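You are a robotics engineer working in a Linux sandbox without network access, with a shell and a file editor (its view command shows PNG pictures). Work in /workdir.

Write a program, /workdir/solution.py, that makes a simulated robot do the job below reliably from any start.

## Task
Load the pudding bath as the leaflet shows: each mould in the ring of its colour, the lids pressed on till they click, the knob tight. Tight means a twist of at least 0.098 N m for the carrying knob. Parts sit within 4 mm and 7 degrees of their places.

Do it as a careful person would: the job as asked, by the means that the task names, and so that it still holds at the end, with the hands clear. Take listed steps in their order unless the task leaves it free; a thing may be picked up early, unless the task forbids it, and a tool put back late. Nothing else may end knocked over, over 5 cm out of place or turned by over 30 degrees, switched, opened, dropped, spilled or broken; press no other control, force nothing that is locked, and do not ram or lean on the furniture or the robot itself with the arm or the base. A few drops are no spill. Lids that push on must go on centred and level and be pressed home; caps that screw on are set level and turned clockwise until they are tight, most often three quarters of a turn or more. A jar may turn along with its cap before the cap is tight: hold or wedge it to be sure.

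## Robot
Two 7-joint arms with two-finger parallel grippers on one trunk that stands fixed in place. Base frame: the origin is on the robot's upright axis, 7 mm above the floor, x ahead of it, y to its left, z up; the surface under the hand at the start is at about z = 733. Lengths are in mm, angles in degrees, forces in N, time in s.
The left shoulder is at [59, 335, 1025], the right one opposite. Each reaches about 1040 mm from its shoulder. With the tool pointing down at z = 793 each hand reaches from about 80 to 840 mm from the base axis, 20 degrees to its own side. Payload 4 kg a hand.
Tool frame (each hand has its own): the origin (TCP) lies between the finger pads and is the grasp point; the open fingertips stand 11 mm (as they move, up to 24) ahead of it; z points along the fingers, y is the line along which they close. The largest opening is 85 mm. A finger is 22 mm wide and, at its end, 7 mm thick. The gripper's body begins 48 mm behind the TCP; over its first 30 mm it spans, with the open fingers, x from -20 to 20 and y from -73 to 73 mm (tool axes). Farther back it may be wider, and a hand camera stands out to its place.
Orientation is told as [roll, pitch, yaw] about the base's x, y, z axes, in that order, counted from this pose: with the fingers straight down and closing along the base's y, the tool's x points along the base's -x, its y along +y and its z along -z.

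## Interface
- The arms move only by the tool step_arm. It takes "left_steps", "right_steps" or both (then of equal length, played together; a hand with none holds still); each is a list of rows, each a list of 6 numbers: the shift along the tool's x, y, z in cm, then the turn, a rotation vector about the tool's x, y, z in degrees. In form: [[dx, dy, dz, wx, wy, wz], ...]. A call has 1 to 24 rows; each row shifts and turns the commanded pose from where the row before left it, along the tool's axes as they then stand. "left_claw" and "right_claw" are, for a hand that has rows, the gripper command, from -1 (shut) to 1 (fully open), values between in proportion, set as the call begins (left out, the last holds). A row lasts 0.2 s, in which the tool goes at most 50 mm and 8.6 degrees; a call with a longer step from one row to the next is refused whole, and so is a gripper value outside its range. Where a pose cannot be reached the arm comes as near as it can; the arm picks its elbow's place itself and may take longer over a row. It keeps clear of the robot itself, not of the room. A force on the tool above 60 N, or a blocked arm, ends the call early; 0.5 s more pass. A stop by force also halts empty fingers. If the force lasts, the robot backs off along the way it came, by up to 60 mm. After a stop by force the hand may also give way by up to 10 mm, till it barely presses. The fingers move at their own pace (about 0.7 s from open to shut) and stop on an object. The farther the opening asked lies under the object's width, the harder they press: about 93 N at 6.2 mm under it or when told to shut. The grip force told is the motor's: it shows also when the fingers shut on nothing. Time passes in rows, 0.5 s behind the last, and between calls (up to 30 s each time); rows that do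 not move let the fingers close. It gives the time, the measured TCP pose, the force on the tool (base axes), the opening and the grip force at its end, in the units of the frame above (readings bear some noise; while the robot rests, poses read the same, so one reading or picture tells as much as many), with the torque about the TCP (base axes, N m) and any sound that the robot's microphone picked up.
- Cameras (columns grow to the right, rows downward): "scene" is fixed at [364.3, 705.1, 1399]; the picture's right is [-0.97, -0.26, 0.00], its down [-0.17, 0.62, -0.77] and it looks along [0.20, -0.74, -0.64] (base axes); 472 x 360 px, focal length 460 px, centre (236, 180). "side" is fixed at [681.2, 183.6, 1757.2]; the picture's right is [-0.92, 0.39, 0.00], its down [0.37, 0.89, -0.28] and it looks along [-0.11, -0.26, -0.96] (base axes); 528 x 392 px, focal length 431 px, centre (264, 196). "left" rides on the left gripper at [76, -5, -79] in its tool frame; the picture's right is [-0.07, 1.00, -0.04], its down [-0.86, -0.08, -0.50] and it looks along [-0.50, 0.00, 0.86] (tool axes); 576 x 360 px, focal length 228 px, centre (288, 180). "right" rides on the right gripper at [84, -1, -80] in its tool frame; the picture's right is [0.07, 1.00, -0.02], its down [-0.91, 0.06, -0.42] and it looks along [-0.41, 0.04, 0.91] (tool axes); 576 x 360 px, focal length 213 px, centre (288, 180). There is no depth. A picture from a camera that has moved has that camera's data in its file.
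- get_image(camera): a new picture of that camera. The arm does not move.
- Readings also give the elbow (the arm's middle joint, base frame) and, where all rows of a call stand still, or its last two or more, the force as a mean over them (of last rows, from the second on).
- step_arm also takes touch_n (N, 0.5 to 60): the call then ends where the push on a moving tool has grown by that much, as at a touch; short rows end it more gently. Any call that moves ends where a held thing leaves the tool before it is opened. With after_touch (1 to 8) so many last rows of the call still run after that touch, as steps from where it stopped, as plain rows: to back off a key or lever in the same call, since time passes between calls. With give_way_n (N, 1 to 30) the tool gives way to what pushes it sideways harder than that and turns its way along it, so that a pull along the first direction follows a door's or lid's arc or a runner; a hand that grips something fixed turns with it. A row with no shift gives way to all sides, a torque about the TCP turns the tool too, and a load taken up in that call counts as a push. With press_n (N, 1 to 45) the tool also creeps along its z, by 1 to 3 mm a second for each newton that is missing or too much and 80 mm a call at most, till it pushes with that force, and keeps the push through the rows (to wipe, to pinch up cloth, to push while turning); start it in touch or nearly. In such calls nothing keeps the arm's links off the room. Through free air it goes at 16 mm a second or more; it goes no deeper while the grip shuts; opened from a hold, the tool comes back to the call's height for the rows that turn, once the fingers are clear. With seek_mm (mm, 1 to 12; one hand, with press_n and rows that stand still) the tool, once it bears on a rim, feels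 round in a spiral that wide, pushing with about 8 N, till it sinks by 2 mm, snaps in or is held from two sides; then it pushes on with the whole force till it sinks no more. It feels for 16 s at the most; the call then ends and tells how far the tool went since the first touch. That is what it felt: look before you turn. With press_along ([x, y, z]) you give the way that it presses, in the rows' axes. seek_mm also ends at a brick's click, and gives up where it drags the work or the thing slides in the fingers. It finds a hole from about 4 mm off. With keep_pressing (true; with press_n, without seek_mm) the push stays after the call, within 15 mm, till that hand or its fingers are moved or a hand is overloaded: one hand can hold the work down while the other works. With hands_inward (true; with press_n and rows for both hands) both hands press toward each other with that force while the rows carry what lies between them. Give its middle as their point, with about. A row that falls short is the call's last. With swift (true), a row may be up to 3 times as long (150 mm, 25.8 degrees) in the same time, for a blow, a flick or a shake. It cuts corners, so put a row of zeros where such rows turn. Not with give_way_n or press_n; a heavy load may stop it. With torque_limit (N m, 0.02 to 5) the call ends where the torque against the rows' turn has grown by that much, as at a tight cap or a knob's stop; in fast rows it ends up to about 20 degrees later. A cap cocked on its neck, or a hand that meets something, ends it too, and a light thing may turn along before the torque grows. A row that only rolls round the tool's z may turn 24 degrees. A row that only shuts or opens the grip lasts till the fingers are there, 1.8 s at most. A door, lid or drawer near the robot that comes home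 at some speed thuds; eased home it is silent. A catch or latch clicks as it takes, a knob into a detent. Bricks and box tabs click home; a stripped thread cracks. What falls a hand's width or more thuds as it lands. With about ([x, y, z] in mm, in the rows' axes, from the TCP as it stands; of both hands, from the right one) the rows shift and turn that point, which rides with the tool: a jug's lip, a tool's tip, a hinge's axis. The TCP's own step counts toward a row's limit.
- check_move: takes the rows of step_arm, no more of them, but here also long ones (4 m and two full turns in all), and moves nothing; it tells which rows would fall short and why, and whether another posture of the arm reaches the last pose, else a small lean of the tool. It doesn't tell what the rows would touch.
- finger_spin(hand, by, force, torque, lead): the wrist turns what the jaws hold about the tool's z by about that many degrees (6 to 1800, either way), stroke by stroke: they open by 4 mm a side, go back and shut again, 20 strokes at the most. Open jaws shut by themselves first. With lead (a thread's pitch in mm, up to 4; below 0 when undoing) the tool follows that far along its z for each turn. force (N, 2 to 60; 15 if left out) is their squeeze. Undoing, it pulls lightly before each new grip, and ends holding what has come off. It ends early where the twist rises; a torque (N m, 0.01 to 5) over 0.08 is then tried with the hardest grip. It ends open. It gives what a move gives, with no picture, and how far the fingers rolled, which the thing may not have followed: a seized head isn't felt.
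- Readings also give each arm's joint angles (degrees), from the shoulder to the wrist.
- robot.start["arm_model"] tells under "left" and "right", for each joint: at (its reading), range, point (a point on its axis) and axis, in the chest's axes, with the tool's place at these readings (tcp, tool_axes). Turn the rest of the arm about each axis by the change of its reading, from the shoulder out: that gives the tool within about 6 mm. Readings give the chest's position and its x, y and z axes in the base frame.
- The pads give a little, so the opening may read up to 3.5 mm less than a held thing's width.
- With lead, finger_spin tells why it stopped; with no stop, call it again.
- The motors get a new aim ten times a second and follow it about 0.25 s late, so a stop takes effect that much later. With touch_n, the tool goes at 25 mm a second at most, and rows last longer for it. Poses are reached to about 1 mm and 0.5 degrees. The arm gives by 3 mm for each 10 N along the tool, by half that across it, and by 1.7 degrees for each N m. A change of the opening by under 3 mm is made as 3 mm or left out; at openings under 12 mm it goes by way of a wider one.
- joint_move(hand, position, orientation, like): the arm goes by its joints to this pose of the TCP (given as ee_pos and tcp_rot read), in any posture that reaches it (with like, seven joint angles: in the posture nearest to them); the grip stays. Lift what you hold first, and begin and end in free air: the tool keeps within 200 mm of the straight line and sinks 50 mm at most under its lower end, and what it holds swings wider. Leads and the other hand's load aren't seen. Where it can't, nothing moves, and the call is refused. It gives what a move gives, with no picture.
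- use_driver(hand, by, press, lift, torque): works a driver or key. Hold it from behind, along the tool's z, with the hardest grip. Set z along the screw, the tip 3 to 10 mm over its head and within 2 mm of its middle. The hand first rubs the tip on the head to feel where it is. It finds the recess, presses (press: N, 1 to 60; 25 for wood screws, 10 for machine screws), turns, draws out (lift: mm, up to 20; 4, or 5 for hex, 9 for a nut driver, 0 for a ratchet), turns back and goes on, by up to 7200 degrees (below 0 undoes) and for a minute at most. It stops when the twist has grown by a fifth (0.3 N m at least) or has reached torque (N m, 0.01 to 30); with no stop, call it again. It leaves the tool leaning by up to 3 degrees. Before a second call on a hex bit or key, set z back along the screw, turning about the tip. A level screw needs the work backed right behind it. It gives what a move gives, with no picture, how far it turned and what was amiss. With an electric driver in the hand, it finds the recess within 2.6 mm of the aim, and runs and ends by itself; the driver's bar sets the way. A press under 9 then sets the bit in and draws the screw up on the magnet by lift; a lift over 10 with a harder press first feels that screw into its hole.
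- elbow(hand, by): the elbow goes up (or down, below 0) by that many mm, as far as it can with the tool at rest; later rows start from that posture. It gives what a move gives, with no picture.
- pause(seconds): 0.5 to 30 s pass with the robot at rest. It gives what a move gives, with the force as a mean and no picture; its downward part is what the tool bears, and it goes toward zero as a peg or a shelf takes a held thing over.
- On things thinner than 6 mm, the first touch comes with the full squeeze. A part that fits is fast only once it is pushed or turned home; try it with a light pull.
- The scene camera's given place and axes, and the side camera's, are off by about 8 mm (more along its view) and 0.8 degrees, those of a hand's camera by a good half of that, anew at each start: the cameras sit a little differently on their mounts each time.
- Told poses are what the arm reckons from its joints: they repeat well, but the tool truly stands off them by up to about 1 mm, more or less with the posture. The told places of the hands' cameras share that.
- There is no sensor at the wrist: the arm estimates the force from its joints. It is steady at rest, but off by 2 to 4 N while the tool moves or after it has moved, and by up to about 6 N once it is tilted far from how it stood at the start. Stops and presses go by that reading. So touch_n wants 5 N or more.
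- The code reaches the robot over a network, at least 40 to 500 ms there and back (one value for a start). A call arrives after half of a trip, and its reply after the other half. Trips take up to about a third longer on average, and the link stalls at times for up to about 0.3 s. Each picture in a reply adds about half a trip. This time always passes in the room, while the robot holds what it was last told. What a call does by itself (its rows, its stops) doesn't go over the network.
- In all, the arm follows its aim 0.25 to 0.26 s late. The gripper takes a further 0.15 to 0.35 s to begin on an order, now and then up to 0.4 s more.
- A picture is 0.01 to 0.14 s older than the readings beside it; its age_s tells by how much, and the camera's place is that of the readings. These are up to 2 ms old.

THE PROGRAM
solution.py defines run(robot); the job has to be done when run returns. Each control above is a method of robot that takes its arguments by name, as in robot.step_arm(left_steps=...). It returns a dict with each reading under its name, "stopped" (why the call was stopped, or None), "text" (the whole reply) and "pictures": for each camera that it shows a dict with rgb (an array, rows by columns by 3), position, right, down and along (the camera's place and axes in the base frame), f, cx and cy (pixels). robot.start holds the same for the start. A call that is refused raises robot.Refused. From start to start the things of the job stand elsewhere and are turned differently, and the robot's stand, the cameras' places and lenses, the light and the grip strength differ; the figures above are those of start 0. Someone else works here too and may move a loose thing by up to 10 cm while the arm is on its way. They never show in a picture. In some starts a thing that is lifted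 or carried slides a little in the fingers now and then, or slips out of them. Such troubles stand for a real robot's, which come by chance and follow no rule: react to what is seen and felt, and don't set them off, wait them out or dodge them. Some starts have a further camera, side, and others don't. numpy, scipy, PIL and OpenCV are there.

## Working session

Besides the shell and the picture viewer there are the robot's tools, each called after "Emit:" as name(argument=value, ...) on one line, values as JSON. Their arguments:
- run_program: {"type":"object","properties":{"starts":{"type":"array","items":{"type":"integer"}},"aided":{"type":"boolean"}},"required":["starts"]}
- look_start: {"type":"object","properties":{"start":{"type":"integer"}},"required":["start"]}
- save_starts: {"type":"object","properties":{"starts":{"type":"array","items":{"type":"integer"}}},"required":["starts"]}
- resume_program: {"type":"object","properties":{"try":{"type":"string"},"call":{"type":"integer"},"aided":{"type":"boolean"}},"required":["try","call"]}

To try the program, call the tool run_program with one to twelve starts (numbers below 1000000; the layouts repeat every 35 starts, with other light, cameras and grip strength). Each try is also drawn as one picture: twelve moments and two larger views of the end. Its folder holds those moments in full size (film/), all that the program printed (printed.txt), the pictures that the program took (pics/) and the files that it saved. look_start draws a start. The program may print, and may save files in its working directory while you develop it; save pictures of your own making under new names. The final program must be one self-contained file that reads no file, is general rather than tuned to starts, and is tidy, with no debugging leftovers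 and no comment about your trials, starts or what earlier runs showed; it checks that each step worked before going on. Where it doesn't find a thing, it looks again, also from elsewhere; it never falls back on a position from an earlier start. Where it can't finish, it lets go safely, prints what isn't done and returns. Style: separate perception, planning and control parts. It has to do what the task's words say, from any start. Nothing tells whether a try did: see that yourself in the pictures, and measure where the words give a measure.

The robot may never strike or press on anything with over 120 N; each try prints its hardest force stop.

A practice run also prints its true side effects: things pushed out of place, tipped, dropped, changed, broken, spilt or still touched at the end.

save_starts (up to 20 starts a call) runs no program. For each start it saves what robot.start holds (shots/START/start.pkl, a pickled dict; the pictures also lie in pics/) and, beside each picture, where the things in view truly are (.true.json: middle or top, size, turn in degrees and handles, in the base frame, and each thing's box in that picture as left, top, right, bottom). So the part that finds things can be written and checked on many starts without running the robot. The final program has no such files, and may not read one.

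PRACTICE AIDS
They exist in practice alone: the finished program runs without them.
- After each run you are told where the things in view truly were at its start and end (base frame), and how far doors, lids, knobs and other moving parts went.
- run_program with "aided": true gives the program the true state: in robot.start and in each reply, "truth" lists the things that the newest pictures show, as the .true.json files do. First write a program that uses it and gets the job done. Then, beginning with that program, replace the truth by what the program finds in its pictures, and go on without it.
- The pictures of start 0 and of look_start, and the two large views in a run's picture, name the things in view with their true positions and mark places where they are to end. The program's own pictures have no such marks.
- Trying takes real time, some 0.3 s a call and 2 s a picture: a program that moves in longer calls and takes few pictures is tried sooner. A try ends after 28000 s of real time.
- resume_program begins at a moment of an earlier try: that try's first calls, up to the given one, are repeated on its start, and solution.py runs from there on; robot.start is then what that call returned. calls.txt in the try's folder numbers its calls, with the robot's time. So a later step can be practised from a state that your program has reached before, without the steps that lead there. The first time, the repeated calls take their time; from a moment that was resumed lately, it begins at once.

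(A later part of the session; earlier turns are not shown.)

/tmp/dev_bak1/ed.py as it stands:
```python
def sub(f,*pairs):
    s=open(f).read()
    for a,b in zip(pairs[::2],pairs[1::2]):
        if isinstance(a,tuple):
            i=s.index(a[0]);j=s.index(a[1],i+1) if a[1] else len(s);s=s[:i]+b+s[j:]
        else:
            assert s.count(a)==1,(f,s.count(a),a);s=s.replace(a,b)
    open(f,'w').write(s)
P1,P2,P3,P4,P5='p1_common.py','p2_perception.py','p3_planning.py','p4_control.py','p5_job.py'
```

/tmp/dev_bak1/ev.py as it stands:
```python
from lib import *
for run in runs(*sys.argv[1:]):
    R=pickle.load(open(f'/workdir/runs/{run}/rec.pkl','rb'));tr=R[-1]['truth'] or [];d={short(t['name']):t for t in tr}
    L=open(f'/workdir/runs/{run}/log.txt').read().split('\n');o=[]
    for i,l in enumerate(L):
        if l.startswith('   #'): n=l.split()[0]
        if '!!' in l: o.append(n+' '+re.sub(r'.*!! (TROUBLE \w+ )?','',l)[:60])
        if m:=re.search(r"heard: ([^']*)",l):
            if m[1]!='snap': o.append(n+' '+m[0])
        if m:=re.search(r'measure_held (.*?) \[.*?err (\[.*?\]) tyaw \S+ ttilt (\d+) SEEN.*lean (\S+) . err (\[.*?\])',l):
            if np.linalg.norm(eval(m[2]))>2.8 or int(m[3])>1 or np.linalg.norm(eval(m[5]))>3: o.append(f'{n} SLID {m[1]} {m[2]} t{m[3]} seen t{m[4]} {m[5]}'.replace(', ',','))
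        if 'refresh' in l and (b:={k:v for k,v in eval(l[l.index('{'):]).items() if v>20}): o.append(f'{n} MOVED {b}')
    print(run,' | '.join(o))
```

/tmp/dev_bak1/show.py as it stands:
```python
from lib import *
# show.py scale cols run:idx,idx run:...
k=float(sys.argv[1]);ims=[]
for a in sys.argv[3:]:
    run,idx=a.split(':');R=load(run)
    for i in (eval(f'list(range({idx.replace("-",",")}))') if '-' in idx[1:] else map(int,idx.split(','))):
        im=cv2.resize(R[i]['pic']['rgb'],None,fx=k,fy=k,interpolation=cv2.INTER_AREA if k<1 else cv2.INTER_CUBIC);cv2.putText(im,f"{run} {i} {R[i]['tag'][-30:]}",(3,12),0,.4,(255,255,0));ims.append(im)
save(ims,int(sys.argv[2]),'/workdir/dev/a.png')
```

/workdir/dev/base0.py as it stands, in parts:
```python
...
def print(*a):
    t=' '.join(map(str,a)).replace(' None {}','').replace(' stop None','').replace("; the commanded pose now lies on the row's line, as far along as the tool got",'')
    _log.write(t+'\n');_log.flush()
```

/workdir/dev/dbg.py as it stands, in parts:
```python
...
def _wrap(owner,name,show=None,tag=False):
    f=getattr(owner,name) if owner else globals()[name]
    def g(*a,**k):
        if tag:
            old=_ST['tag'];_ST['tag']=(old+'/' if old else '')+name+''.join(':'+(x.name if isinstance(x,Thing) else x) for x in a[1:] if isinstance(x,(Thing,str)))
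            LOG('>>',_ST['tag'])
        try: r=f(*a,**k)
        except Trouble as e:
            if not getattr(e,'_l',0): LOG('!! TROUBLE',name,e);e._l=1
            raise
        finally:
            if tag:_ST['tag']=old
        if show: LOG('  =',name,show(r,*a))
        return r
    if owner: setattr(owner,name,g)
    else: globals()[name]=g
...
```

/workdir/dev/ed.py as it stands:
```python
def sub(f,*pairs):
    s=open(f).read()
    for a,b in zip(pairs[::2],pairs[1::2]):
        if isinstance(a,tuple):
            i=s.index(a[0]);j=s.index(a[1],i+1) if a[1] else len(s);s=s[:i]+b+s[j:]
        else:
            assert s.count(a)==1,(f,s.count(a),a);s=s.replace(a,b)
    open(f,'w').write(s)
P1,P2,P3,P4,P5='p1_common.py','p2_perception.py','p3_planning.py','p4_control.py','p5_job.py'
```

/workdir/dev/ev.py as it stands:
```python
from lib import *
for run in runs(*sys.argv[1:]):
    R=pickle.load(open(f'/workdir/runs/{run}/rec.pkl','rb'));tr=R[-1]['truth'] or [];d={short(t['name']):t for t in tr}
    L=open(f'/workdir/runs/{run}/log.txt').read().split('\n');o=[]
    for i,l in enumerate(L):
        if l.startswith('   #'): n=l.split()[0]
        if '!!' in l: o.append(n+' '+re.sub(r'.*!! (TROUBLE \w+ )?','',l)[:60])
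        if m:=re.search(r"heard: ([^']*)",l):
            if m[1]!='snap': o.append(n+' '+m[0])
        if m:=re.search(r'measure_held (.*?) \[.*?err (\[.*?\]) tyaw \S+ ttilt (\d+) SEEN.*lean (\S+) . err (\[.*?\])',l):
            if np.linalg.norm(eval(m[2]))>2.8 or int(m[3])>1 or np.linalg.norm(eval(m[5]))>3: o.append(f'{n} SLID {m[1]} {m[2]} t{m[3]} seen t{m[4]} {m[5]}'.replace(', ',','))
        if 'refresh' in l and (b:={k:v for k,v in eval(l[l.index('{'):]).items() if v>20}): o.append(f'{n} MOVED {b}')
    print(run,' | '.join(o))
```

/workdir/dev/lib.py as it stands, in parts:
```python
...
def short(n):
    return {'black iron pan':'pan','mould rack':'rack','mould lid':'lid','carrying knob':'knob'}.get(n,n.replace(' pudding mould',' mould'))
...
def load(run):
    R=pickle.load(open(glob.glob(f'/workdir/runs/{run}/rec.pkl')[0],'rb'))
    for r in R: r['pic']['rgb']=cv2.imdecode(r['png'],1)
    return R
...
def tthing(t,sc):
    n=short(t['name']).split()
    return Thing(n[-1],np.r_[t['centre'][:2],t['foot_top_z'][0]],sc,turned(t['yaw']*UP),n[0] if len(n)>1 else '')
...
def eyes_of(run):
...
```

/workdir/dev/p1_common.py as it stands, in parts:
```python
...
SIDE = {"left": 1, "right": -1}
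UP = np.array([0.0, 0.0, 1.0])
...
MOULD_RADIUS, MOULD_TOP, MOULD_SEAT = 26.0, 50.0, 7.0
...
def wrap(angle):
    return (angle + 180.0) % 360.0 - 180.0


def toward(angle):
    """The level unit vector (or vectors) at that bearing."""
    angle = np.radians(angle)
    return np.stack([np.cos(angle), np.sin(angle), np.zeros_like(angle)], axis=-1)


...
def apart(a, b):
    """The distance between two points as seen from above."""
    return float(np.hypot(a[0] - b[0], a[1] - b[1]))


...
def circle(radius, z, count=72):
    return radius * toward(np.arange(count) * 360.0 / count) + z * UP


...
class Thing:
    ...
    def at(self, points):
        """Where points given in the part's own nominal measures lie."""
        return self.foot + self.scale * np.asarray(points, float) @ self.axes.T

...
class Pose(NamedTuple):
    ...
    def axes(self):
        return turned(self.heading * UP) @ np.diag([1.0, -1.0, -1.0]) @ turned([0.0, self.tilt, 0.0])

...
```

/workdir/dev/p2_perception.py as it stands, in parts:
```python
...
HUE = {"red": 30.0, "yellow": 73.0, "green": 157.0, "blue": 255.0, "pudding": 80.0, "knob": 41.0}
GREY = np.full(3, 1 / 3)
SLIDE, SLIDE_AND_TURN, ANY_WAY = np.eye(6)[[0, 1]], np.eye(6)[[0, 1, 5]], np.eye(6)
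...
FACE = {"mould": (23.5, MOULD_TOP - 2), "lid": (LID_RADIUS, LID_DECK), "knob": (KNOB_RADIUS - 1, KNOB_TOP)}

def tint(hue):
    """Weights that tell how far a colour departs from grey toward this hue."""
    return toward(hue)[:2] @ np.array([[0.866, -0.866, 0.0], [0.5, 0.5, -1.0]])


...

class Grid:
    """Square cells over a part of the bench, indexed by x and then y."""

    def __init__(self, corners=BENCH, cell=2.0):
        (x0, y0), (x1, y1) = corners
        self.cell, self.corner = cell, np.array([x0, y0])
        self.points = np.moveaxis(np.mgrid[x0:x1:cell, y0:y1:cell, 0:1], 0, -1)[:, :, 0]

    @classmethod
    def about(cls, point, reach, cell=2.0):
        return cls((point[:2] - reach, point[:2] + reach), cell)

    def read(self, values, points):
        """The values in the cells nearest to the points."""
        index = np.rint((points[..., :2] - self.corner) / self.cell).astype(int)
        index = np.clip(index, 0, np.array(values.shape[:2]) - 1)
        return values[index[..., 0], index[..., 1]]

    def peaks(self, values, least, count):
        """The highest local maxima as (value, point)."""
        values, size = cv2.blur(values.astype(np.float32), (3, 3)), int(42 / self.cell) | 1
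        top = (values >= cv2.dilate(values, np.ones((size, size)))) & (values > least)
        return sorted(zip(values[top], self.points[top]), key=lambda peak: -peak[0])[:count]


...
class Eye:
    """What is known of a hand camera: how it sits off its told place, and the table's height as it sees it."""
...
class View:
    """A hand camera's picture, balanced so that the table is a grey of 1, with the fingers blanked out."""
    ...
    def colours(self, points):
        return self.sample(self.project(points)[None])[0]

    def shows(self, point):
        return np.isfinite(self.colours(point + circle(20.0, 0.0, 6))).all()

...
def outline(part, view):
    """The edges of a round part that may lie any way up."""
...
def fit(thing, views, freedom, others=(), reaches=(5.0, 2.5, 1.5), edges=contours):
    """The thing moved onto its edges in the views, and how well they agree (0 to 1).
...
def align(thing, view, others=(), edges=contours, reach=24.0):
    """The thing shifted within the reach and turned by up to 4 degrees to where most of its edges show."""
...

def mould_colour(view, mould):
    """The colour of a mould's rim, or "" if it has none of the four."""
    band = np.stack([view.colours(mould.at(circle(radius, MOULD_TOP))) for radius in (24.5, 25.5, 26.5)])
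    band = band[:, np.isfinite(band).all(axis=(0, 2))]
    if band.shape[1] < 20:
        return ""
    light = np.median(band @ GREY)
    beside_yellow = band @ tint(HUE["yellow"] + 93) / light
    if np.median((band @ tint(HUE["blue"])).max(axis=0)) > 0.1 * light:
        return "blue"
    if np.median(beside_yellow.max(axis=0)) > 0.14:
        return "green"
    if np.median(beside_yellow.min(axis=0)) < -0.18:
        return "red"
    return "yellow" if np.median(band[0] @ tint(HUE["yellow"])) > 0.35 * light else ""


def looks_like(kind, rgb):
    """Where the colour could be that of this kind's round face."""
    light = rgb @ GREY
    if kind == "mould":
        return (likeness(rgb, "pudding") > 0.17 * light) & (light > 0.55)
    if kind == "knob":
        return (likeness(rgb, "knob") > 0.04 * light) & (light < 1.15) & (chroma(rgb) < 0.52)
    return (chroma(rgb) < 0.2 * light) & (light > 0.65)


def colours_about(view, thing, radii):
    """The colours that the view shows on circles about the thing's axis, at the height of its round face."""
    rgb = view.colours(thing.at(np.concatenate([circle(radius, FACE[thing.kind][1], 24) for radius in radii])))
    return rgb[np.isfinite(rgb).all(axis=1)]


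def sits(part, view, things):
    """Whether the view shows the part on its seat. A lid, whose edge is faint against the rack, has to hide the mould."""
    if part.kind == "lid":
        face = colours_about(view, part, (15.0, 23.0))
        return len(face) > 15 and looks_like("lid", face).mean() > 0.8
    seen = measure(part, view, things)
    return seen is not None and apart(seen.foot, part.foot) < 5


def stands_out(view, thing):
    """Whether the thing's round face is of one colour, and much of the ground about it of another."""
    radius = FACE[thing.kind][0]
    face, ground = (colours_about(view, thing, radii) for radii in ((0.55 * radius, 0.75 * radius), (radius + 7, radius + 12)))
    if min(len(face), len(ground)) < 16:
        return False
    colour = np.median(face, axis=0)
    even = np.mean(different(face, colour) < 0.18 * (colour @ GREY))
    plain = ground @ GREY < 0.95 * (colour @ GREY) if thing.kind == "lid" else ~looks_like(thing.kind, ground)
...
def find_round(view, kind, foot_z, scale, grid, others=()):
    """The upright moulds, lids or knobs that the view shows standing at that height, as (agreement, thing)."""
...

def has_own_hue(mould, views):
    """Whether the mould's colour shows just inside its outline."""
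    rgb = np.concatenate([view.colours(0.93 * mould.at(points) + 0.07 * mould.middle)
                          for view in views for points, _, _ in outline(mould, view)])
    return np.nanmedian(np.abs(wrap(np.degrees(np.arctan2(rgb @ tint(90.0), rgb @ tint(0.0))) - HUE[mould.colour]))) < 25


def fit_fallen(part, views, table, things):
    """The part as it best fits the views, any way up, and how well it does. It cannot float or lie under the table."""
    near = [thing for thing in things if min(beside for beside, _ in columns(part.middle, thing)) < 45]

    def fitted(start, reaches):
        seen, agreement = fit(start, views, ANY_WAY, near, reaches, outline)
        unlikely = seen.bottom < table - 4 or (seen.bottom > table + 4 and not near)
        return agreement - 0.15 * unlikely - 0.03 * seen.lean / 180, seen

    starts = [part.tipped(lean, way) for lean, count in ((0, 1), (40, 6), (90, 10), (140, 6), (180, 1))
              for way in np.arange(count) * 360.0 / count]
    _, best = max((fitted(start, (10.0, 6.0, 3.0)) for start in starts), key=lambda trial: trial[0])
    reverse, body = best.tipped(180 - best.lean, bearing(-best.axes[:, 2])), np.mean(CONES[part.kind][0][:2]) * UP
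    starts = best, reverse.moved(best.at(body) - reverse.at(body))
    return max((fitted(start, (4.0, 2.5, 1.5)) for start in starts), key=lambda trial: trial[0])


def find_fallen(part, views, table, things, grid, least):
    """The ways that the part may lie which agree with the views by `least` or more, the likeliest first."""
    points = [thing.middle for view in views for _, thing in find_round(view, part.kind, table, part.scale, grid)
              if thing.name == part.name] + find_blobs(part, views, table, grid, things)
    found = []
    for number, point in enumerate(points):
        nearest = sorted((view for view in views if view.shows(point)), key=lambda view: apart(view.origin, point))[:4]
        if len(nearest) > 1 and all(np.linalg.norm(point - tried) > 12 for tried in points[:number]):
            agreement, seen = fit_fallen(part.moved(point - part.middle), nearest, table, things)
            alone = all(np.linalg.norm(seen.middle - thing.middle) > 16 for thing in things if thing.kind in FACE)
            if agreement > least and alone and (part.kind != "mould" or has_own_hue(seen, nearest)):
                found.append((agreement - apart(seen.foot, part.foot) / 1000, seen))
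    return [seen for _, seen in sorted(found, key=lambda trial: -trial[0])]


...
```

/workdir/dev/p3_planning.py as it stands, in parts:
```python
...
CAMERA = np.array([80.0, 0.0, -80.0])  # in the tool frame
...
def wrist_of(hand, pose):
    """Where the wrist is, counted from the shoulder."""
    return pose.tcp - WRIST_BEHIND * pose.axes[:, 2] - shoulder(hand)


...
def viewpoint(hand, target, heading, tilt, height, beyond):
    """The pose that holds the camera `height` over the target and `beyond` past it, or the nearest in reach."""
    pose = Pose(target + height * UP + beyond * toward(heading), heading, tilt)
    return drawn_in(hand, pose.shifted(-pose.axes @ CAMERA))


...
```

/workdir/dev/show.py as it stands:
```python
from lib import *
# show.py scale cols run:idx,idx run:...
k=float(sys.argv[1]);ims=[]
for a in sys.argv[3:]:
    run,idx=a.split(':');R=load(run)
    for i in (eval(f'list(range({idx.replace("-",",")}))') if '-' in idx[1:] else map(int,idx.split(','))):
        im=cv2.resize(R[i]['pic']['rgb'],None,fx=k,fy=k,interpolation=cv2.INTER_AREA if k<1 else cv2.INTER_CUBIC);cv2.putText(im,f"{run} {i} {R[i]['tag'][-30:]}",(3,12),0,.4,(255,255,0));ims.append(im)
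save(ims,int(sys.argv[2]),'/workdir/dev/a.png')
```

Emit:
run_program(starts=[4,9,14,7], aided=true)

```text
start 4: the program ran to its end; ended at 403 s after 238 calls; force stops 0; side effects: none; picture: runs/020_start4/film.png
truly, at the start (base frame, mm): black iron pan middle [670.0, -91.0, 768.0], turned -91.0 degrees; mould rack middle [774.0, -56.0, 797.0], turned -90.0 degrees; red pudding mould middle [525.0, -119.0, 773.0], turned 145.0 degrees; yellow pudding mould middle [517.0, -251.0, 773.0], turned 85.0 degrees; green pudding mould middle [526.0, -30.0, 773.0], turned -1.0 degrees; blue pudding mould middle [405.0, -63.0, 773.0], turned 159.0 degrees; mould lid middle [437.0, 107.0, 761.0], turned -33.0 degrees; mould lid middle [784.0, 164.0, 761.0], turned -180.0 degrees; mould lid middle [784.0, -282.0, 761.0], turned -17.0 degrees; mould lid middle [821.0, -378.0, 761.0], turned 46.0 degrees; carrying knob middle [693.0, -350.0, 761.0], turned -6.0 degrees; lime pick middle [609.0, -438.0, 780.0], turned -86.0 degrees; tasting spoon middle [613.0, -488.0, 793.0], turned -86.0 degrees; lime pick middle [663.0, -435.0, 780.0], turned -86.0 degrees; tasting spoon middle [667.0, -485.0, 793.0], turned -86.0 degrees; lime pick middle [717.0, -432.0, 780.0], turned -86.0 degrees
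truly, at the end (base frame, mm): black iron pan middle [670.0, -91.0, 768.0], turned -91.0 degrees; mould rack middle [820.0, -74.0, 778.0], turned -90.0 degrees; red pudding mould middle [525.0, -119.0, 773.0], turned 145.0 degrees; yellow pudding mould middle [517.0, -251.0, 773.0], turned 85.0 degrees; green pudding mould middle [526.0, -30.0, 773.0], turned -1.0 degrees; blue pudding mould middle [405.0, -63.0, 773.0], turned 159.0 degrees; mould lid middle [437.0, 107.0, 761.0], turned -33.0 degrees; mould lid middle [784.0, 164.0, 761.0], turned -180.0 degrees; mould lid middle [784.0, -282.0, 761.0], turned -17.0 degrees; mould lid middle [821.0, -378.0, 761.0], turned 46.0 degrees; carrying knob middle [693.0, -350.0, 761.0], turned -6.0 degrees; lime pick middle [609.0, -438.0, 780.0], turned -86.0 degrees; tasting spoon middle [613.0, -488.0, 793.0], turned -86.0 degrees; lime pick middle [663.0, -435.0, 780.0], turned -86.0 degrees; orange pudding pot middle [567.0, -601.0, 774.0], turned -53.0 degrees; tasting spoon middle [667.0, -485.0, 793.0], turned -86.0 degrees
Mishap: the rack slipped out of the fingers.
Mishap: the rack is not where it should be.
Mishap: the rack is not to be seen.
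Mishap: the rack is not to be seen.
Mishap: the rack is not to be seen.
Mishap: the rack is not to be seen.
Mishap: the rack is not to be seen.
Mishap: the rack is not to be seen.
Not done: rack into the pan; red mould into its ring; yellow mould into its ring; green mould into its ring; blue mould into its ring; lid onto the red mould; lid onto the yellow mould; lid onto the green mould; lid onto the blue mould; knob onto the post; knob tight; rack square in the pan.
calls 238 pics 106 cpu 40

start 9: the program ran to its end; ended at 1551 s after 807 calls; force stops 0; side effects: none; picture: runs/020_start9/film.png
truly, at the start (base frame, mm): black iron pan middle [622.0, -50.0, 751.0], turned -83.0 degrees; mould rack middle [732.0, 10.0, 781.0], turned 92.0 degrees; red pudding mould middle [445.0, -17.0, 756.0], turned 155.0 degrees; yellow pudding mould middle [347.0, -297.0, 756.0], turned 169.0 degrees; green pudding mould middle [447.0, 204.0, 756.0], turned -5.0 degrees; blue pudding mould middle [346.0, -6.0, 756.0], turned 84.0 degrees; mould lid middle [446.0, 98.0, 744.0], turned -144.0 degrees; mould lid middle [587.0, 226.0, 744.0], turned -56.0 degrees; mould lid middle [499.0, -195.0, 744.0], turned 178.0 degrees; mould lid middle [561.0, -315.0, 744.0], turned 176.0 degrees; carrying knob middle [855.0, -357.0, 744.0], turned 85.0 degrees; lime pick middle [558.0, -401.0, 763.0], turned -87.0 degrees; lime pick middle [613.0, -399.0, 763.0], turned -87.0 degrees; tasting spoon middle [561.0, -456.0, 776.0], turned -87.0 degrees; lime pick middle [665.0, -398.0, 763.0], turned -87.0 degrees; tasting spoon middle [615.0, -453.0, 776.0], turned -87.0 degrees
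truly, at the end (base frame, mm): black iron pan middle [622.0, -50.0, 751.0], turned -83.0 degrees; mould rack middle [622.0, -50.0, 787.0], turned -84.0 degrees; red pudding mould middle [609.0, 72.0, 770.0], turned 172.0 degrees; yellow pudding mould middle [615.0, 3.0, 770.0], turned -154.0 degrees; green pudding mould middle [628.0, -102.0, 770.0], turned -9.0 degrees; blue pudding mould middle [637.0, -172.0, 770.0], turned 81.0 degrees; mould lid middle [615.0, 3.0, 803.0], turned -143.0 degrees; mould lid middle [609.0, 72.0, 803.0], turned -70.0 degrees; mould lid middle [628.0, -102.0, 803.0], turned -148.0 degrees; mould lid middle [637.0, -172.0, 803.0], turned -170.0 degrees; carrying knob middle [646.0, -41.0, 778.0], turned 179.0 degrees; lime pick middle [558.0, -401.0, 763.0], turned -87.0 degrees; tasting spoon middle [561.0, -456.0, 776.0], turned -87.0 degrees; lime pick middle [613.0, -399.0, 763.0], turned -87.0 degrees; tasting spoon middle [615.0, -453.0, 776.0], turned -87.0 degrees; spoon caddy middle [614.0, -425.0, 739.0], turned -87.0 degrees
Mishap: no yellow mould is to be seen.
Mishap: no yellow mould is to be seen.
Mishap: the yellow mould slipped out of the fingers.
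Mishap: the lid slipped out of the fingers.
Mishap: the knob slipped out of the fingers.
Mishap: no knob is to be seen.
Mishap: no hand can get at the fallen knob.
Mishap: no knob is to be seen.
Mishap: no knob is to be seen.
Mishap: no hand can get at the fallen knob.
Mishap: no knob is to be seen.
Mishap: no knob is to be seen.
Not done: knob onto the post; knob tight; rack square in the pan.
calls 807 pics 308 cpu 466

start 14: the program ran to its end; ended at 1345 s after 581 calls; force stops 0; side effects: none; picture: runs/020_start14/film.png
truly, at the start (base frame, mm): black iron pan middle [727.0, 64.0, 766.0], turned -85.0 degrees; mould rack middle [835.0, 43.0, 795.0], turned -87.0 degrees; red pudding mould middle [605.0, -51.0, 771.0], turned -79.0 degrees; yellow pudding mould middle [841.0, 251.0, 771.0], turned 138.0 degrees; green pudding mould middle [631.0, 17.0, 771.0], turned -97.0 degrees; blue pudding mould middle [588.0, 100.0, 771.0], turned 120.0 degrees; mould lid middle [559.0, 219.0, 759.0], turned 148.0 degrees; mould lid middle [736.0, 350.0, 759.0], turned -36.0 degrees; mould lid middle [514.0, -78.0, 759.0], turned -11.0 degrees; mould lid middle [612.0, -191.0, 759.0], turned -45.0 degrees; carrying knob middle [756.0, -202.0, 760.0], turned -147.0 degrees; lime pick middle [620.0, -285.0, 779.0], turned -96.0 degrees; tasting spoon middle [617.0, -335.0, 791.0], turned -96.0 degrees; lime pick middle [677.0, -291.0, 779.0], turned -96.0 degrees; tasting spoon middle [670.0, -341.0, 791.0], turned -96.0 degrees; spoon caddy middle [673.0, -313.0, 755.0], turned -96.0 degrees
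truly, at the end (base frame, mm): black iron pan middle [727.0, 64.0, 766.0], turned -85.0 degrees; mould rack middle [728.0, 64.0, 801.0], turned -86.0 degrees; red pudding mould middle [718.0, 184.0, 784.0], turned -38.0 degrees; yellow pudding mould middle [725.0, 115.0, 784.0], turned 68.0 degrees; green pudding mould middle [732.0, 14.0, 784.0], turned -125.0 degrees; blue pudding mould middle [738.0, -56.0, 784.0], turned 136.0 degrees; mould lid middle [718.0, 184.0, 817.0], turned 147.0 degrees; mould lid middle [725.0, 115.0, 817.0], turned -62.0 degrees; mould lid middle [732.0, 14.0, 817.0], turned -14.0 degrees; mould lid middle [738.0, -56.0, 817.0], turned -38.0 degrees; carrying knob middle [728.0, 64.0, 852.0], turned 151.0 degrees; orange pudding pot middle [555.0, -465.0, 772.0], turned -107.0 degrees; pink pudding pot middle [538.0, -548.0, 772.0], turned -45.0 degrees; tasting spoon middle [617.0, -335.0, 791.0], turned -96.0 degrees; lime pick middle [620.0, -285.0, 779.0], turned -96.0 degrees; tasting spoon middle [670.0, -341.0, 791.0], turned -96.0 degrees
Mishap: the blue mould slipped out of the fingers.
Mishap: the lid slipped out of the fingers.
Mishap: the knob slipped out of the fingers.
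The pudding bath is loaded.
calls 581 pics 132 cpu 124

start 7: the program ran to its end; ended at 1595 s after 733 calls; force stops 0; side effects: none; picture: runs/020_start7/film.png
truly, at the start (base frame, mm): black iron pan middle [677.0, 49.0, 767.0], turned -99.0 degrees; mould rack middle [813.0, 30.0, 796.0], turned -90.0 degrees; red pudding mould middle [831.0, -242.0, 772.0], turned -89.0 degrees; yellow pudding mould middle [464.0, -35.0, 772.0], turned 122.0 degrees; green pudding mould middle [509.0, 167.0, 772.0], turned -149.0 degrees; blue pudding mould middle [527.0, 65.0, 772.0], turned -90.0 degrees; mould lid middle [763.0, -190.0, 759.0], turned 116.0 degrees; mould lid middle [777.0, 270.0, 759.0], turned -150.0 degrees; mould lid middle [532.0, -241.0, 759.0], turned -5.0 degrees; mould lid middle [510.0, -115.0, 759.0], turned -128.0 degrees; carrying knob middle [545.0, 272.0, 760.0], turned 148.0 degrees; tasting spoon middle [619.0, -317.0, 794.0], turned -120.0 degrees; lime pick middle [647.0, -268.0, 781.0], turned -120.0 degrees; tasting spoon middle [668.0, -345.0, 794.0], turned -120.0 degrees; lime pick middle [694.0, -299.0, 781.0], turned -120.0 degrees; spoon caddy middle [683.0, -320.0, 756.0], turned -120.0 degrees
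truly, at the end (base frame, mm): black iron pan middle [677.0, 49.0, 767.0], turned -99.0 degrees; mould rack middle [680.0, 49.0, 802.0], turned -99.0 degrees; red pudding mould middle [698.0, 167.0, 785.0], turned -37.0 degrees; yellow pudding mould middle [687.0, 99.0, 785.0], turned 103.0 degrees; green pudding mould middle [672.0, -3.0, 785.0], turned -177.0 degrees; blue pudding mould middle [662.0, -71.0, 785.0], turned -97.0 degrees; mould lid middle [662.0, -71.0, 818.0], turned 169.0 degrees; mould lid middle [698.0, 167.0, 818.0], turned -179.0 degrees; mould lid middle [672.0, -3.0, 818.0], turned -6.0 degrees; mould lid middle [687.0, 99.0, 818.0], turned -133.0 degrees; carrying knob middle [655.0, 38.0, 795.0], turned 120.0 degrees; orange pudding pot middle [549.0, -496.0, 773.0], turned -51.0 degrees; tasting spoon middle [619.0, -317.0, 794.0], turned -120.0 degrees; tasting spoon middle [668.0, -345.0, 794.0], turned -120.0 degrees; lime pick middle [647.0, -268.0, 781.0], turned -120.0 degrees; pink pudding pot middle [562.0, -643.0, 773.0], turned -42.0 degrees
Mishap: the yellow mould slipped out of the fingers.
Mishap: the fingers did not get hold of the lid.
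Mishap: the lid slipped out of the fingers.
Mishap: the knob slipped out of the fingers.
Mishap: no hand can get at the fallen knob.
Mishap: no hand can get at the fallen knob.
Mishap: no hand can get at the fallen knob.
Mishap: no hand can get at the fallen knob.
Mishap: no hand can get at the fallen knob.
Mishap: no hand can get at the fallen knob.
Mishap: no hand can get at the fallen knob.
Not done: knob onto the post; knob tight; rack square in the pan.
calls 733 pics 244 cpu 358
```

```bash
cd /workdir/dev && python ev.py '020*' | sed 's/slipped out of the fingers/slip/g' | cut -c1-900; sed -n '/DROP/,/not to be seen/p' ../runs/020_start4/log.txt | grep -v -E 'pic [0-9]|x[0-9]+ \[[0-9.]+, [-0-9.]+, (9|10)[0-9][0-9]\.|mould|lid|knob' | cut -c1-170 | head -20; python - <<'E'
from lib import *
for run,n in (('020_start4','rack'),('020_start9','knob'),('020_start7','knob')):
    R=pickle.load(open(f'/workdir/runs/{run}/rec.pkl','rb'));d={}
    for i,r in enumerate(R):
        for t in r['truth']:
            if short(t['name'])==n:d.setdefault((tuple(t['centre']),t['tilt']),i)
    print(d,[i for i,r in enumerate(R) if 'inspect:knob' in r['tag']][:12])
E
```

```text
020_start14 #110 SLID yellow mould [-0.4,0.4,5.4] t0 seen t1.3 [-1.2,1.4,0.5] | #144 DROP blue mould | #145 the blue mould slip | #240 MOVED {'lid': 77.6} | #317 DROP lid | #318 the lid slip | #395 DROP knob | #396 the knob slip | #434 RIGHT knob 94 l h4 t55 > h43 t-35 c6
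020_start4 #52 DROP rack | #53 the rack slip | #81 NONE rack [716.2, -103.4, 742.5] yaw -88.6 lean 17.5 | err [ | #81 the rack is not where it should be | #107 the rack is not to be seen | #133 the rack is not to be seen | #159 the rack is not to be seen | #185 the rack is not to be seen | #211 the rack is not to be seen | #237 the rack is not to be seen
020_start7 #83 MISS red mould 30 | #108 DROP yellow mould | #109 the yellow mould slip | #145 RIGHT yellow mould 105 l h47 t-15 > h23 t55 c19 | #299 the fingers did not get hold of the lid | #344 DROP lid | #345 the lid slip | #383 RIGHT lid 1 l h-33 t5 > h-35 t5 c0 | #479 DROP knob | #480 the knob slip | #516 no hand can get at the fallen knob | #552 no hand can get at the fallen knob | #588 no hand can get at the fallen knob | #624 no hand can get at the fallen knob | #660 no hand can get at the fallen knob | #696 no hand can get at the fallen knob | #732 no hand can get at the fallen knob
020_start9 #71 SLID rack [-0.3,0.1,7.0] t0 seen t0.3 [-0.2,0.0,0.4] | #99 no yellow mould is to be seen | #134 no yellow mould is to be seen | #169 DROP yellow mould | #170 the yellow mould slip | #218 SLID yellow mould [-0.5,0.1,6.9] t1 seen t1.4 [0.3,1.4,1.2] | #299 DROP lid | #300 the lid slip | #427 DROP knob | #428 the knob slip | #490 no knob is to be seen | #542 no hand can get at the fallen knob | #612 no knob is to be seen | #656 no knob is to be seen | #692 no hand can get at the fallen knob | #744 no knob is to be seen | #806 no knob is to be seen
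!! DROP rack
   #53 t107 r x2 [714.1, -77.9, 868.8] h41.7 t14.9 F [1.5, 2.6, -0.8] Mz -0.31 gap 30.00 0.00  
!! TROUBLE seat_rack the rack slipped out of the fingers
>> survey
  = survey 
      pan [645.7, -91.6, 746.0] yaw -89.6 lean 0.0 | err [-24.3, -0.6, -1.0] tyaw -91 ttilt 0
      rack [716.2, -103.4, 742.5] yaw -88.6 lean 17.5 | err [1.2, -26.4, -45.5] tyaw -90 ttilt 0
>> seat_rack
>> seat_rack/approach:rack
   #80 t156 r x12 [732.9, -107.9, 875.7] h-10.6 t5.0 F [0.6, 0.1, -0.8] Mz 0.02 gap 38.00 0.00  
  = measure !! NONE rack [716.2, -103.4, 742.5] yaw -88.6 lean 17.5 | err [-103.8, -29.4, 10.5] tyaw -90 ttilt 103
!! TROUBLE approach the rack is not where it should be
>> survey
!! TROUBLE survey the rack is not to be seen
{((774.0, -56.0, 797.0), 0): 0, ((715.0, -77.0, 837.0), 0): 21, ((820.0, -74.0, 778.0), 103): 33} []
{((855.0, -357.0, 744.0), 0): 0, ((646.0, -41.0, 778.0), 180): 129} [47, 48, 49, 50, 142, 143, 144, 145, 146, 147, 148, 149]
{((545.0, 272.0, 760.0), 0): 0, ((655.0, 38.0, 795.0), 90): 125} [138, 139, 140, 141, 155, 156, 157, 158, 172, 173, 174, 175]
```

```bash
cd /workdir/dev && grep -B9 -A1 'did not get hold' ../runs/020_start7/log.txt | cut -c1-190; grep -A22 'RIGHT yellow' ../runs/020_start7/log.txt | grep -v ' pic ' | cut -c1-150; grep -A12 'RIGHT knob' ../runs/020_start14/log.txt | cut -c1-130;  python show.py .75 3 020_start4:29,42 020_start9:144,11 020_start7:140,30
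```

```text
   #293 t594 r x14 [761.0, -190.2, 832.8] h-28.2 t4.7 F [0.5, -0.9, 0.6] Mz 0.05 gap 34.50 0.10  
   #294 pic 76 right 
  = refresh {'lid': 0.3}
  = approach Transfer(hand='right', tilt=5.0, pick_heading=np.float64(-28.386106110936836), place_heading=np.float64(28.546552099567602), cost=np.float64(4.722304476040746)) lid [762.3, -190
   #295 t597 r x5 [761.4, -189.4, 825.2] h-28.2 t5.0 F [0.2, -0.7, 0.7] Mz 0.05 gap 34.50 0.00 {'touch_n': 6.0} 
   #296 t601 r x14 [760.8, -189.2, 787.9] h-28.2 t4.9 F [-0.9, 0.1, -0.3] Mz -0.03 gap 34.50 0.00 {'touch_n': 6.0} 
   #297 t602 r x4 [761.2, -189.7, 781.6] h-28.2 t5.0 F [-0.8, -0.7, 0.5] Mz 0.09 gap 34.50 0.10 {'touch_n': 6.0} 
   #298 t604 r x2 [761.2, -189.6, 781.6] h-28.2 t5.0 F [-0.9, -0.5, 0.8] Mz 0.09 gap 0.00 37.60  
   #299 t606 r x2 [761.2, -189.6, 781.6] h-28.2 t5.0 F [-0.9, -0.5, 0.8] Mz 0.09 gap 26.00 0.10  
!! TROUBLE close_mould the fingers did not get hold of the lid
>> survey
  = plan_righting !! RIGHT yellow mould 105 l h47 t-15 > h23 t55 c19
   #146 t310 l x12 [687.7, 100.3, 862.7] h46.8 t-15.1 F [-0.8, -1.8, 0.4] Mz 0.22 gap 67.20 0.00  
   #147 t312 l x5 [686.9, 97.7, 854.3] h46.7 t-15.1 F [0.6, -0.8, 0.9] Mz 0.15 gap 67.20 0.20 {'touch_n': 6.0} 
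   #148 t315 l x15 [686.7, 99.8, 814.1] h47.1 t-14.9 F [-1.2, -0.6, 1.0] Mz 0.19 gap 67.20 0.00 {'touch_n': 6.0} 
   #149 t317 l x4 [687.2, 98.6, 807.9] h46.7 t-15.1 F [-0.4, 0.1, 1.2] Mz 0.20 gap 67.20 0.00 {'touch_n': 6.0} 
   #150 t319 l x2 [687.5, 98.5, 808.1] h46.7 t-15.1 F [0.2, 0.2, 1.8] Mz 0.13 gap 49.20 18.80  
   #151 t323 l x13 [604.9, 23.9, 894.5] h33.8 t24.5 F [-3.6, 1.1, -1.3] Mz -0.14 gap 49.20 18.50  
   #152 t326 l x12 [541.0, -34.1, 807.3] h23.6 t55.3 F [-3.4, 0.5, -0.4] Mz -0.02 gap 49.20 19.50  
   #153 t328 l x7 [541.6, -33.9, 793.0] h23.6 t55.3 F [-3.0, 1.9, 0.1] Mz -0.23 gap 49.20 18.70 {'touch_n': 6.0} 
   #154 t330 l x15 [542.0, -33.7, 791.5] h23.2 t55.2 F [-4.0, 2.7, 2.0] Mz -0.35 gap 49.20 18.80 {'touch_n': 6.0} ['stopped in row 4 (left hand): the 
   #155 t332 l x14 [541.8, -34.1, 791.4] h23.2 t55.2 F [-3.7, 2.2, 3.0] Mz -0.33 gap 49.20 18.60 {'touch_n': 6.0} ['stopped in row 3 (left hand): the 
   #156 t333 l x2 [541.8, -34.1, 791.4] h23.2 t55.2 F [-3.3, 2.4, 2.7] Mz -0.33 gap 59.50 0.10  
   #157 t335 l x6 [541.2, -33.3, 852.7] h23.2 t55.2 F [-2.6, -0.2, -0.2] Mz -0.09 gap 59.50 0.10  
>> stand_up:yellow mould/inspect:yellow mould
   #158 t340 l x14 [399.4, 400.0, 993.3] h-0.1 t0.0 F [-1.4, 0.2, -0.1] Mz -0.02 gap 14.50 0.00  
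   #159 t343 r x10 [564.1, -162.5, 870.9] h31.9 t22.0 F [-1.1, -1.5, 0.3] Mz 0.03 gap 14.50 0.10  
   #161 t345 r x6 [446.7, -93.3, 877.1] h31.7 t28.1 F [-1.4, -2.9, 0.7] Mz 0.07 gap 14.50 0.00  
   #163 t348 r x6 [437.8, 41.3, 870.8] h31.8 t22.0 F [-0.4, -1.6, 0.3] Mz 0.06 gap 14.50 0.10  
   #165 t351 r x6 [548.0, -32.0, 910.1] h32.1 t-0.2 F [1.1, -0.4, 0.1] Mz -0.08 gap 14.50 0.00  
  = plan_righting !! RIGHT knob 94 l h4 t55 > h43 t-35 c6
   #435 t940 r x12 [400.5, -400.5, 997.8] h0.2 t0.1 F [-1.4, -0.4, 0.2] Mz -0.04 gap 13.90 0.00  
   #436 t945 l x19 [727.2, -178.8, 824.8] h3.7 t55.0 F [-1.4, -1.5, 2.0] Mz 0.16 gap 49.00 0.00  
   #437 t947 l x5 [726.9, -179.9, 816.8] h3.6 t55.0 F [-1.1, -1.2, 2.5] Mz 0.26 gap 49.00 0.10 {'touch_n': 6.0} 
   #438 t951 l x14 [726.2, -180.4, 776.6] h3.6 t55.0 F [0.2, -3.1, 1.5] Mz 0.39 gap 49.00 0.00 {'touch_n': 6.0} 
   #439 t953 l x4 [726.1, -179.4, 770.3] h3.7 t55.0 F [-1.5, -0.2, 2.7] Mz 0.17 gap 49.00 0.10 {'touch_n': 6.0} 
   #440 t955 l x2 [726.0, -179.5, 770.3] h4.2 t55.0 F [-0.6, -1.7, 2.6] Mz 0.12 gap 32.30 41.20  
   #441 t959 l x14 [610.3, -149.1, 855.1] h22.7 t11.2 F [-0.6, -1.4, 0.1] Mz -0.03 gap 32.00 39.50  
   #442 t963 l x14 [526.2, -153.5, 812.4] h42.8 t-35.2 F [0.9, -0.6, -1.0] Mz -0.15 gap 32.00 40.10  
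   #443 t965 l x7 [526.4, -154.4, 797.4] h42.8 t-35.1 F [0.3, -1.2, 0.8] Mz -0.24 gap 32.00 40.00 {'touch_n': 6.0} 
   #444 t968 l x15 [526.8, -154.7, 775.3] h42.8 t-35.1 F [-0.9, -0.1, 0.6] Mz 0.02 gap 32.00 39.60 {'touch_n': 6.0} ['stopped in r
   #445 t970 l x8 [526.3, -154.8, 775.3] h42.8 t-35.1 F [-1.2, 0.8, 1.2] Mz 0.08 gap 32.00 39.80 {'touch_n': 6.0} ['stopped in row
   #446 t972 l x2 [526.4, -155.0, 775.2] h42.8 t-35.1 F [-1.3, 0.8, 0.7] Mz 0.10 gap 41.50 0.10  
```

View /workdir/dev/a.png

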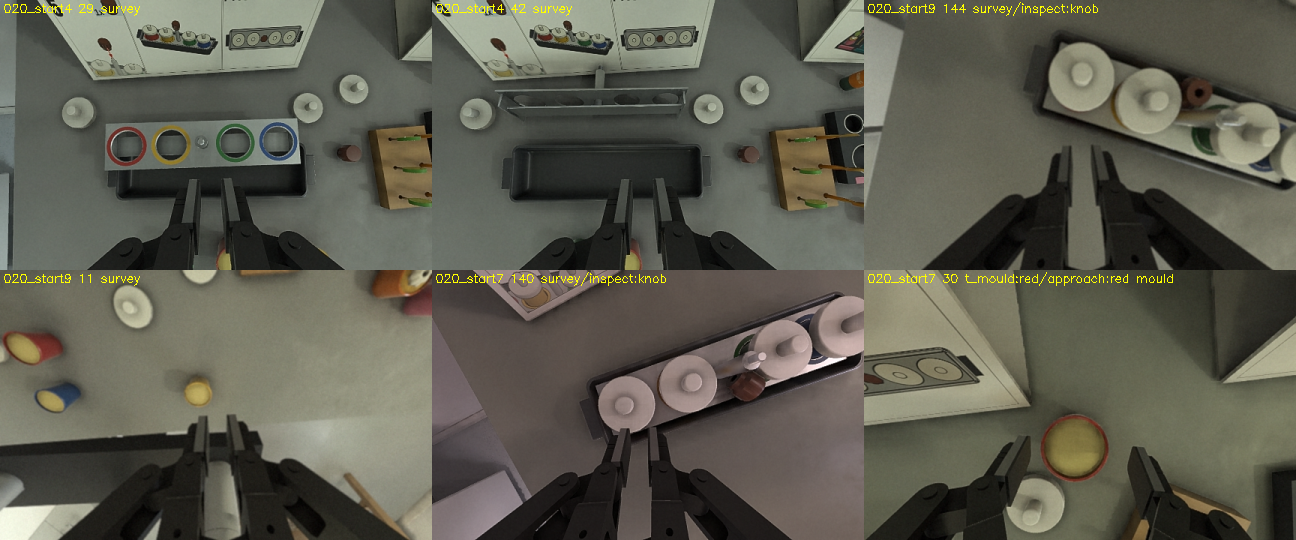

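```bash
cd /workdir/dev && cat > t18.py <<'E'
from lib import *
def why(v,t,T,s):
    th=tthing(t,s);th.foot[2]=T;th.axes=np.eye(3);kind=th.kind;col=th.colour
    if not v.shows(th.at(FACE[kind][1]*UP)): return '-'
    f=[(round(a,2),x.colour) for a,x in find_round(v,kind,T,s,Grid.about(th.foot,60.)) if apart(x.foot,th.foot)<20]
    if f: return str(f)
    if kind=='mould':
        th.colour='';th=fit(align(th,v),[v],SLIDE,(),(4.,))[0];c=mould_colour(v,th);th.colour=col
    else: th=align(th,v);c=''
    th,ag=fit(th,[v],SLIDE,(),(4.,2.5));face=colours_about(v,th,(5,10,15))
    return f'MISS like {looks_like(kind,face).mean():.2f} {np.median(face,0).round(2)} col {c} ag {ag:.2f} so {stands_out(v,th)}'
if __name__=='__main__':
  for run,n,idx in (('020_start9','yellow mould',[*range(6,12),*range(36,43)]),('020_start7','red mould',[30])):
    eyes,s=eyes_of(run);R=load(run)
    for i in idx:
        r=R[i];t=[t for t in r['truth'] if short(t['name'])==n]
        if t: print(run,i,r['tag'][:8],why((rough if i<12 else rv)(r,eyes),t[0],eyes[r['hand']].table,s))
E
python t18.py; cat t8.py | head -40
```

```text
020_start9 6 survey [(0.72, 'yellow')]
020_start9 7 survey -
020_start9 8 survey -
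020_start9 9 survey -
020_start9 10 survey -
020_start9 11 survey MISS like 1.00 [1.52 1.39 0.94] col yellow ag 0.63 so True
020_start9 36 survey -
020_start9 37 survey -
020_start9 38 survey -
020_start9 39 survey -
020_start9 40 survey [(0.73, 'yellow')]
020_start9 41 survey -
020_start9 42 survey -
020_start7 30 seat_mou [(0.97, 'yellow')]
import os;os.environ['OMP_NUM_THREADS']='1';os.environ['OPENBLAS_NUM_THREADS']='1'
from lib import *
from collections import defaultdict,Counter
def one(run):
    S=[];bad=[];miss=[];R=load(run);eyes,s=eyes_of(run);n=0
    for i,r in enumerate(R):
        near='approach' in r['tag']
        if not(near or (r['tag'].endswith('survey') and (i<8 or i>15))): continue
        n+=not near
        if n>24 and not near: continue
        v=rough(r,eyes) if i<8 else rv(r,eyes);T=v.eye.table
        things=[tthing(t,s) for t in r['truth'] if short(t['name']).split()[-1] in CONES]
        parts=[p for p in things if p.kind in FACE and p.foot[2]<T+4]
        F=[(a,th) for k in FACE for a,th in find_round(v,k,T,s,Grid())]
        for a,th in F:
            if not any(p.name==th.name and apart(p.foot,th.foot)<20 for p in parts) and clearance(th.foot[None],[p for p in things if p.kind=='pan'])>5: bad.append(overlay(v,th,(110,110),20,text=f'{th.name[:6]} {a:.2f}',marks=False))
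        for p in parts:
            rr,z=FACE[p.kind];pts=p.at(circle(rr+4,z))
            if not np.isfinite(v.colours(pts)).all() or v.hidden(pts,[q for q in things if q is not p]).mean()>.1: continue
            ob=np.degrees(np.arctan2(apart(v.origin,p.foot),v.origin[2]-p.foot[2]-z))
            a=[(a,apart(p.foot,th.foot)) for a,th in F if th.name==p.name and apart(p.foot,th.foot)<20]
            if ob<45:
                S.append(((p.name,'near' if np.linalg.norm(v.origin-p.foot)<220 else 'far'),a[0] if a else (0,np.nan)))
                if not a:
                    q,ag=fit(p,[v],SLIDE,(),(4.,2.5));why=f"{ag:.2f}"+('' if stands_out(v,q) else ' S')+(' C' if p.colour and mould_colour(v,q)!=p.colour else '')+('' if looks_like(p.kind,v.colours(p.at(circle(.6*rr,z)))).mean()>.85 else ' L')
                    miss.append(overlay(v,q,(110,110),14,text=f'{run[9:]}.{i} {why}',marks=False))
    return S,bad,miss
S=defaultdict(list);bad=[];miss=[]
for s,b,m in pmap(one,runs(*sys.argv[1:])):
    bad+=b;miss+=m
    for k,a in s:S[k].append(a)
for k in sorted(S): a=np.array(S[k]);print(*k,len(a),np.mean(a[:,0]>0).round(2),np.percentile(a[:,0],[5,25,50]).round(2),np.nanpercentile(a[:,1],[50,100]).round(1))
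print(len(bad),len(miss));save(bad[:23]+[np.zeros((110,110,3),np.uint8)]+miss[:36],12,'a.png')
```

```bash
cd /workdir/dev && sed -i "s/globals()/find_round.__globals__/g" t19.py && python t19.py
```

```text
red 0 189 [-.59 -.41 -.11 -.02] [-.32 -.29 -.01  .03] [-.54 -.46 -.14 -.04] [-.49 -.27 -.03 -.01] [-.1  -.08  .02  .04] [-.58 -.5  -.16 -.12] [73.4  73.87 82.29 82.64]
red 1 20 [-.3  -.29 -.07 -.07] [-.25 -.25 -.01 -.  ] [-.48 -.47 -.13 -.11] [-.14 -.13 -.02 -.01] [-.03 -.03  .02  .02] [-.49 -.48 -.36 -.36] [74.34 74.46 81.46 81.99]
yellow 0 191 [-.66 -.64 -.13 -.08] [-.06 -.06  .01  .02] [-.08 -.07 -.    .01] [-.56 -.54 -.04 -.01] [-.01 -.01  .02  .03] [-.05 -.05 -.01 -.01] [74.11 75.04 82.55 82.99]
yellow 1 22 [-.52 -.52 -.05 -.04] [-.04 -.04  .01  .01] [-.07 -.07 -.01 -.01] [-.35 -.33 -.01 -.01] [-.01 -.    .02  .02] [-.06 -.05 -.02 -.02] [74.16 74.37 81.25 81.46]
green 0 192 [-.12 -.1   .02  .05] [.05 .11 .41 .43] [.01 .05 .22 .25] [-.08 -.07  .04  .06] [.07 .12 .41 .44] [.   .02 .09 .11] [74.72 75.35 83.71 84.72]
green 1 13 [-.02 -.02  .02  .02] [.24 .25 .37 .38] [.06 .06 .12 .13] [-.01 -.    .03  .03] [.27 .27 .39 .4 ] [.01 .01 .03 .03] [73.27 73.27 82.15 82.54]
blue 0 202 [.11 .13 .5  .56] [-.02 -.01  .03  .03] [-.04 -.03  .01  .02] [.11 .13 .5  .54] [-.01 -.01  .04  .04] [-.05 -.05  .    .01] [73.   74.46 83.   83.47]
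blue 1 19 [.33 .34 .56 .56] [-.   -.    .04  .04] [-.02 -.02  .01  .01] [.38 .38 .59 .59] [.01 .01 .03 .03] [-.05 -.05 -.01 -.01] [74.7  74.77 81.56 82.13]
```

```bash
cd /workdir/dev && python - <<'E'
from ed import *
sub(P2,('def mould_colour','def looks_like'),'''def colours_about(view, thing, radii):
    """The colours that the view shows on circles about the thing's axis, at the height of its round face."""
    rgb = view.colours(thing.at(np.concatenate([circle(radius, FACE[thing.kind][1], 24) for radius in radii])))
    return rgb[np.isfinite(rgb).all(axis=1)]


def mould_colour(view, mould):
    """The colour of a mould's rim, judged against its pudding; "" if it has none of the four."""
    band = np.stack([view.colours(mould.at(circle(radius, MOULD_TOP))) for radius in np.arange(21.5, 28)])
    band, face = band[:, np.isfinite(band).all(axis=(0, 2))], colours_about(view, mould, (6.0, 12.0))
    if min(band.shape[1], len(face)) < 20:
        return ""
    pudding = hue(np.median(face, axis=0))
    band = band / np.median(band @ GREY)
    aside = band @ tint(pudding + 86)
    signs = {"blue": np.median((band @ tint(HUE["blue"])).max(axis=0)) > 0.085,
             "green": np.median(aside.max(axis=0)) > 0.06,
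             "red": np.median(aside.min(axis=0)) < -0.09,
             "yellow": np.median(band[2] @ tint(HUE["yellow"])) > 0.25}
    return next((colour for colour, shown in signs.items() if shown and abs(pudding - HUE["pudding"]) < 13), "")


''',
('def colours_about(view, thing, radii):\n    """The colours that the view shows on circles about the thing\'s axis, at the height of its round face."""\n    rgb = view.colours(thing.at(np.concatenate([circle(radius, FACE[thing.kind][1], 24) for radius in radii])))\n    return rgb[np.isfinite(rgb).all(axis=1)]\n\n\ndef sits','def sits'),'',
'class Grid:','''def hue(rgb):
    return np.degrees(np.arctan2(rgb @ tint(90.0), rgb @ tint(0.0)))


class Grid:''',
'''def tint(hue):
    """Weights that tell how far a colour departs from grey toward this hue."""
    return toward(hue)''','''def tint(angle):
    """Weights that tell how far a colour departs from grey toward the hue at this angle."""
    return toward(angle)''',
('def has_own_hue','def fit_fallen'),'''def has_own_colours(mould, views):
    """Whether the mould's colour shows just inside its outline, and pudding where its top faces a camera."""
    walls = np.concatenate([view.colours(0.93 * mould.at(points) + 0.07 * mould.middle)
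                            for view in views for points, _, _ in outline(mould, view)])
    tops = [hue(rgb) for view in views if (view.origin - mould.middle) @ mould.axes[:, 2] > 120
            for rgb in colours_about(view, mould, (6.0,))]
    return np.nanmedian(np.abs(wrap(hue(walls) - HUE[mould.colour]))) < 23 and (not tops or abs(np.median(tops) - HUE["pudding"]) < 15)


''','has_own_hue(seen','has_own_colours(seen')
E
cat > t20.py <<'E'
from lib import *
def cover(stations,rnd):
    g=Grid(((320,-450),(871,401)),25.);n=np.zeros(g.points.shape[:2],int);wm=999
    for h in SIDE:
        shift=35*toward(120.*rnd+90)*bool(rnd)
        for x,y,hd,t in stations:
            p=viewpoint(h,[x,y*SIDE[h]-30,740]+shift,hd*SIDE[h],t,325.+t,0.);wm=min(wm,np.hypot(*wrist_of(h,p)[:2]))
            o=p.tcp+p.axes@CAMERA;al=p.axes@[-.47,0,.883];dn=p.axes@[-.883,0,-.47]
            v=View(Eye(),dict(f=230,cx=288,cy=180,position=o,right=p.axes[:,1],down=dn,along=al,rgb=np.full((360,576,3),100)),p.tcp,p.axes,14.)
            pts=g.points[:,:,None]+circle(30,770,6)
            n+=np.isfinite(v.colours(pts.reshape(-1,3))).all(1).reshape(pts.shape[:3]).all(2)&(np.linalg.norm((g.points-o)[...,:2],axis=-1)<o[2]-770)
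    return n,wm
for st in ([(440,110,0,8),(580,100,0,22),(720,90,0,26),(720,310,0,26),(610,350,0,20),(490,300,0,0)],
           [(400,130,-40,10),(570,60,0,16),(730,90,0,26),(740,300,0,26),(620,370,0,16),(450,350,40,0),(450,230,-40,0)]):
    for rnd in (0,1,2):
        n,wm=cover(st,rnd);print(rnd,round(wm),np.bincount(n.ravel())[:5])
        if not rnd: print('\n'.join(''.join(map(str,np.minimum(r,9))) for r in n[::2]))
E
python t20.py
```

```text
0 333 [  4 101 269 280  62]
11111111121222212211222212111111111
12222222223333332223333332222222211
12222222223333333233333332222222221
13333322234555433233455442222333321
01111111232222211212222223211111110
11111222233333332223333333222111121
13333322244454443334454444223333321
23333333465555554445555555333333322
23433334556655545655555665543333432
12222222333333333433333333222222221
12222222233333333333333333222222211
11222222223333332233333332222222111
1 298 [  3  83 275 297  71]
2 349 [  4 132 271 251  62]
0 269 [ 11  79 267 249 152]
11111211112222332223322221112211111
21233332323332112221233323333332122
33334443344322210011222344344443332
22244444545443210011244544544443221
12233445555544322222444555545333221
22443334544444322222344445533334322
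21234433345553322222345554323443222
12233333544455544444555445433332221
23222222444433224432333444322222332
12222222333333333433333333222222221
12222222233333333433333333222222211
11222222233333333233333332222222111
1 234 [ 10  72 253 270 152]
2 292 [ 10 110 227 245 155]
```

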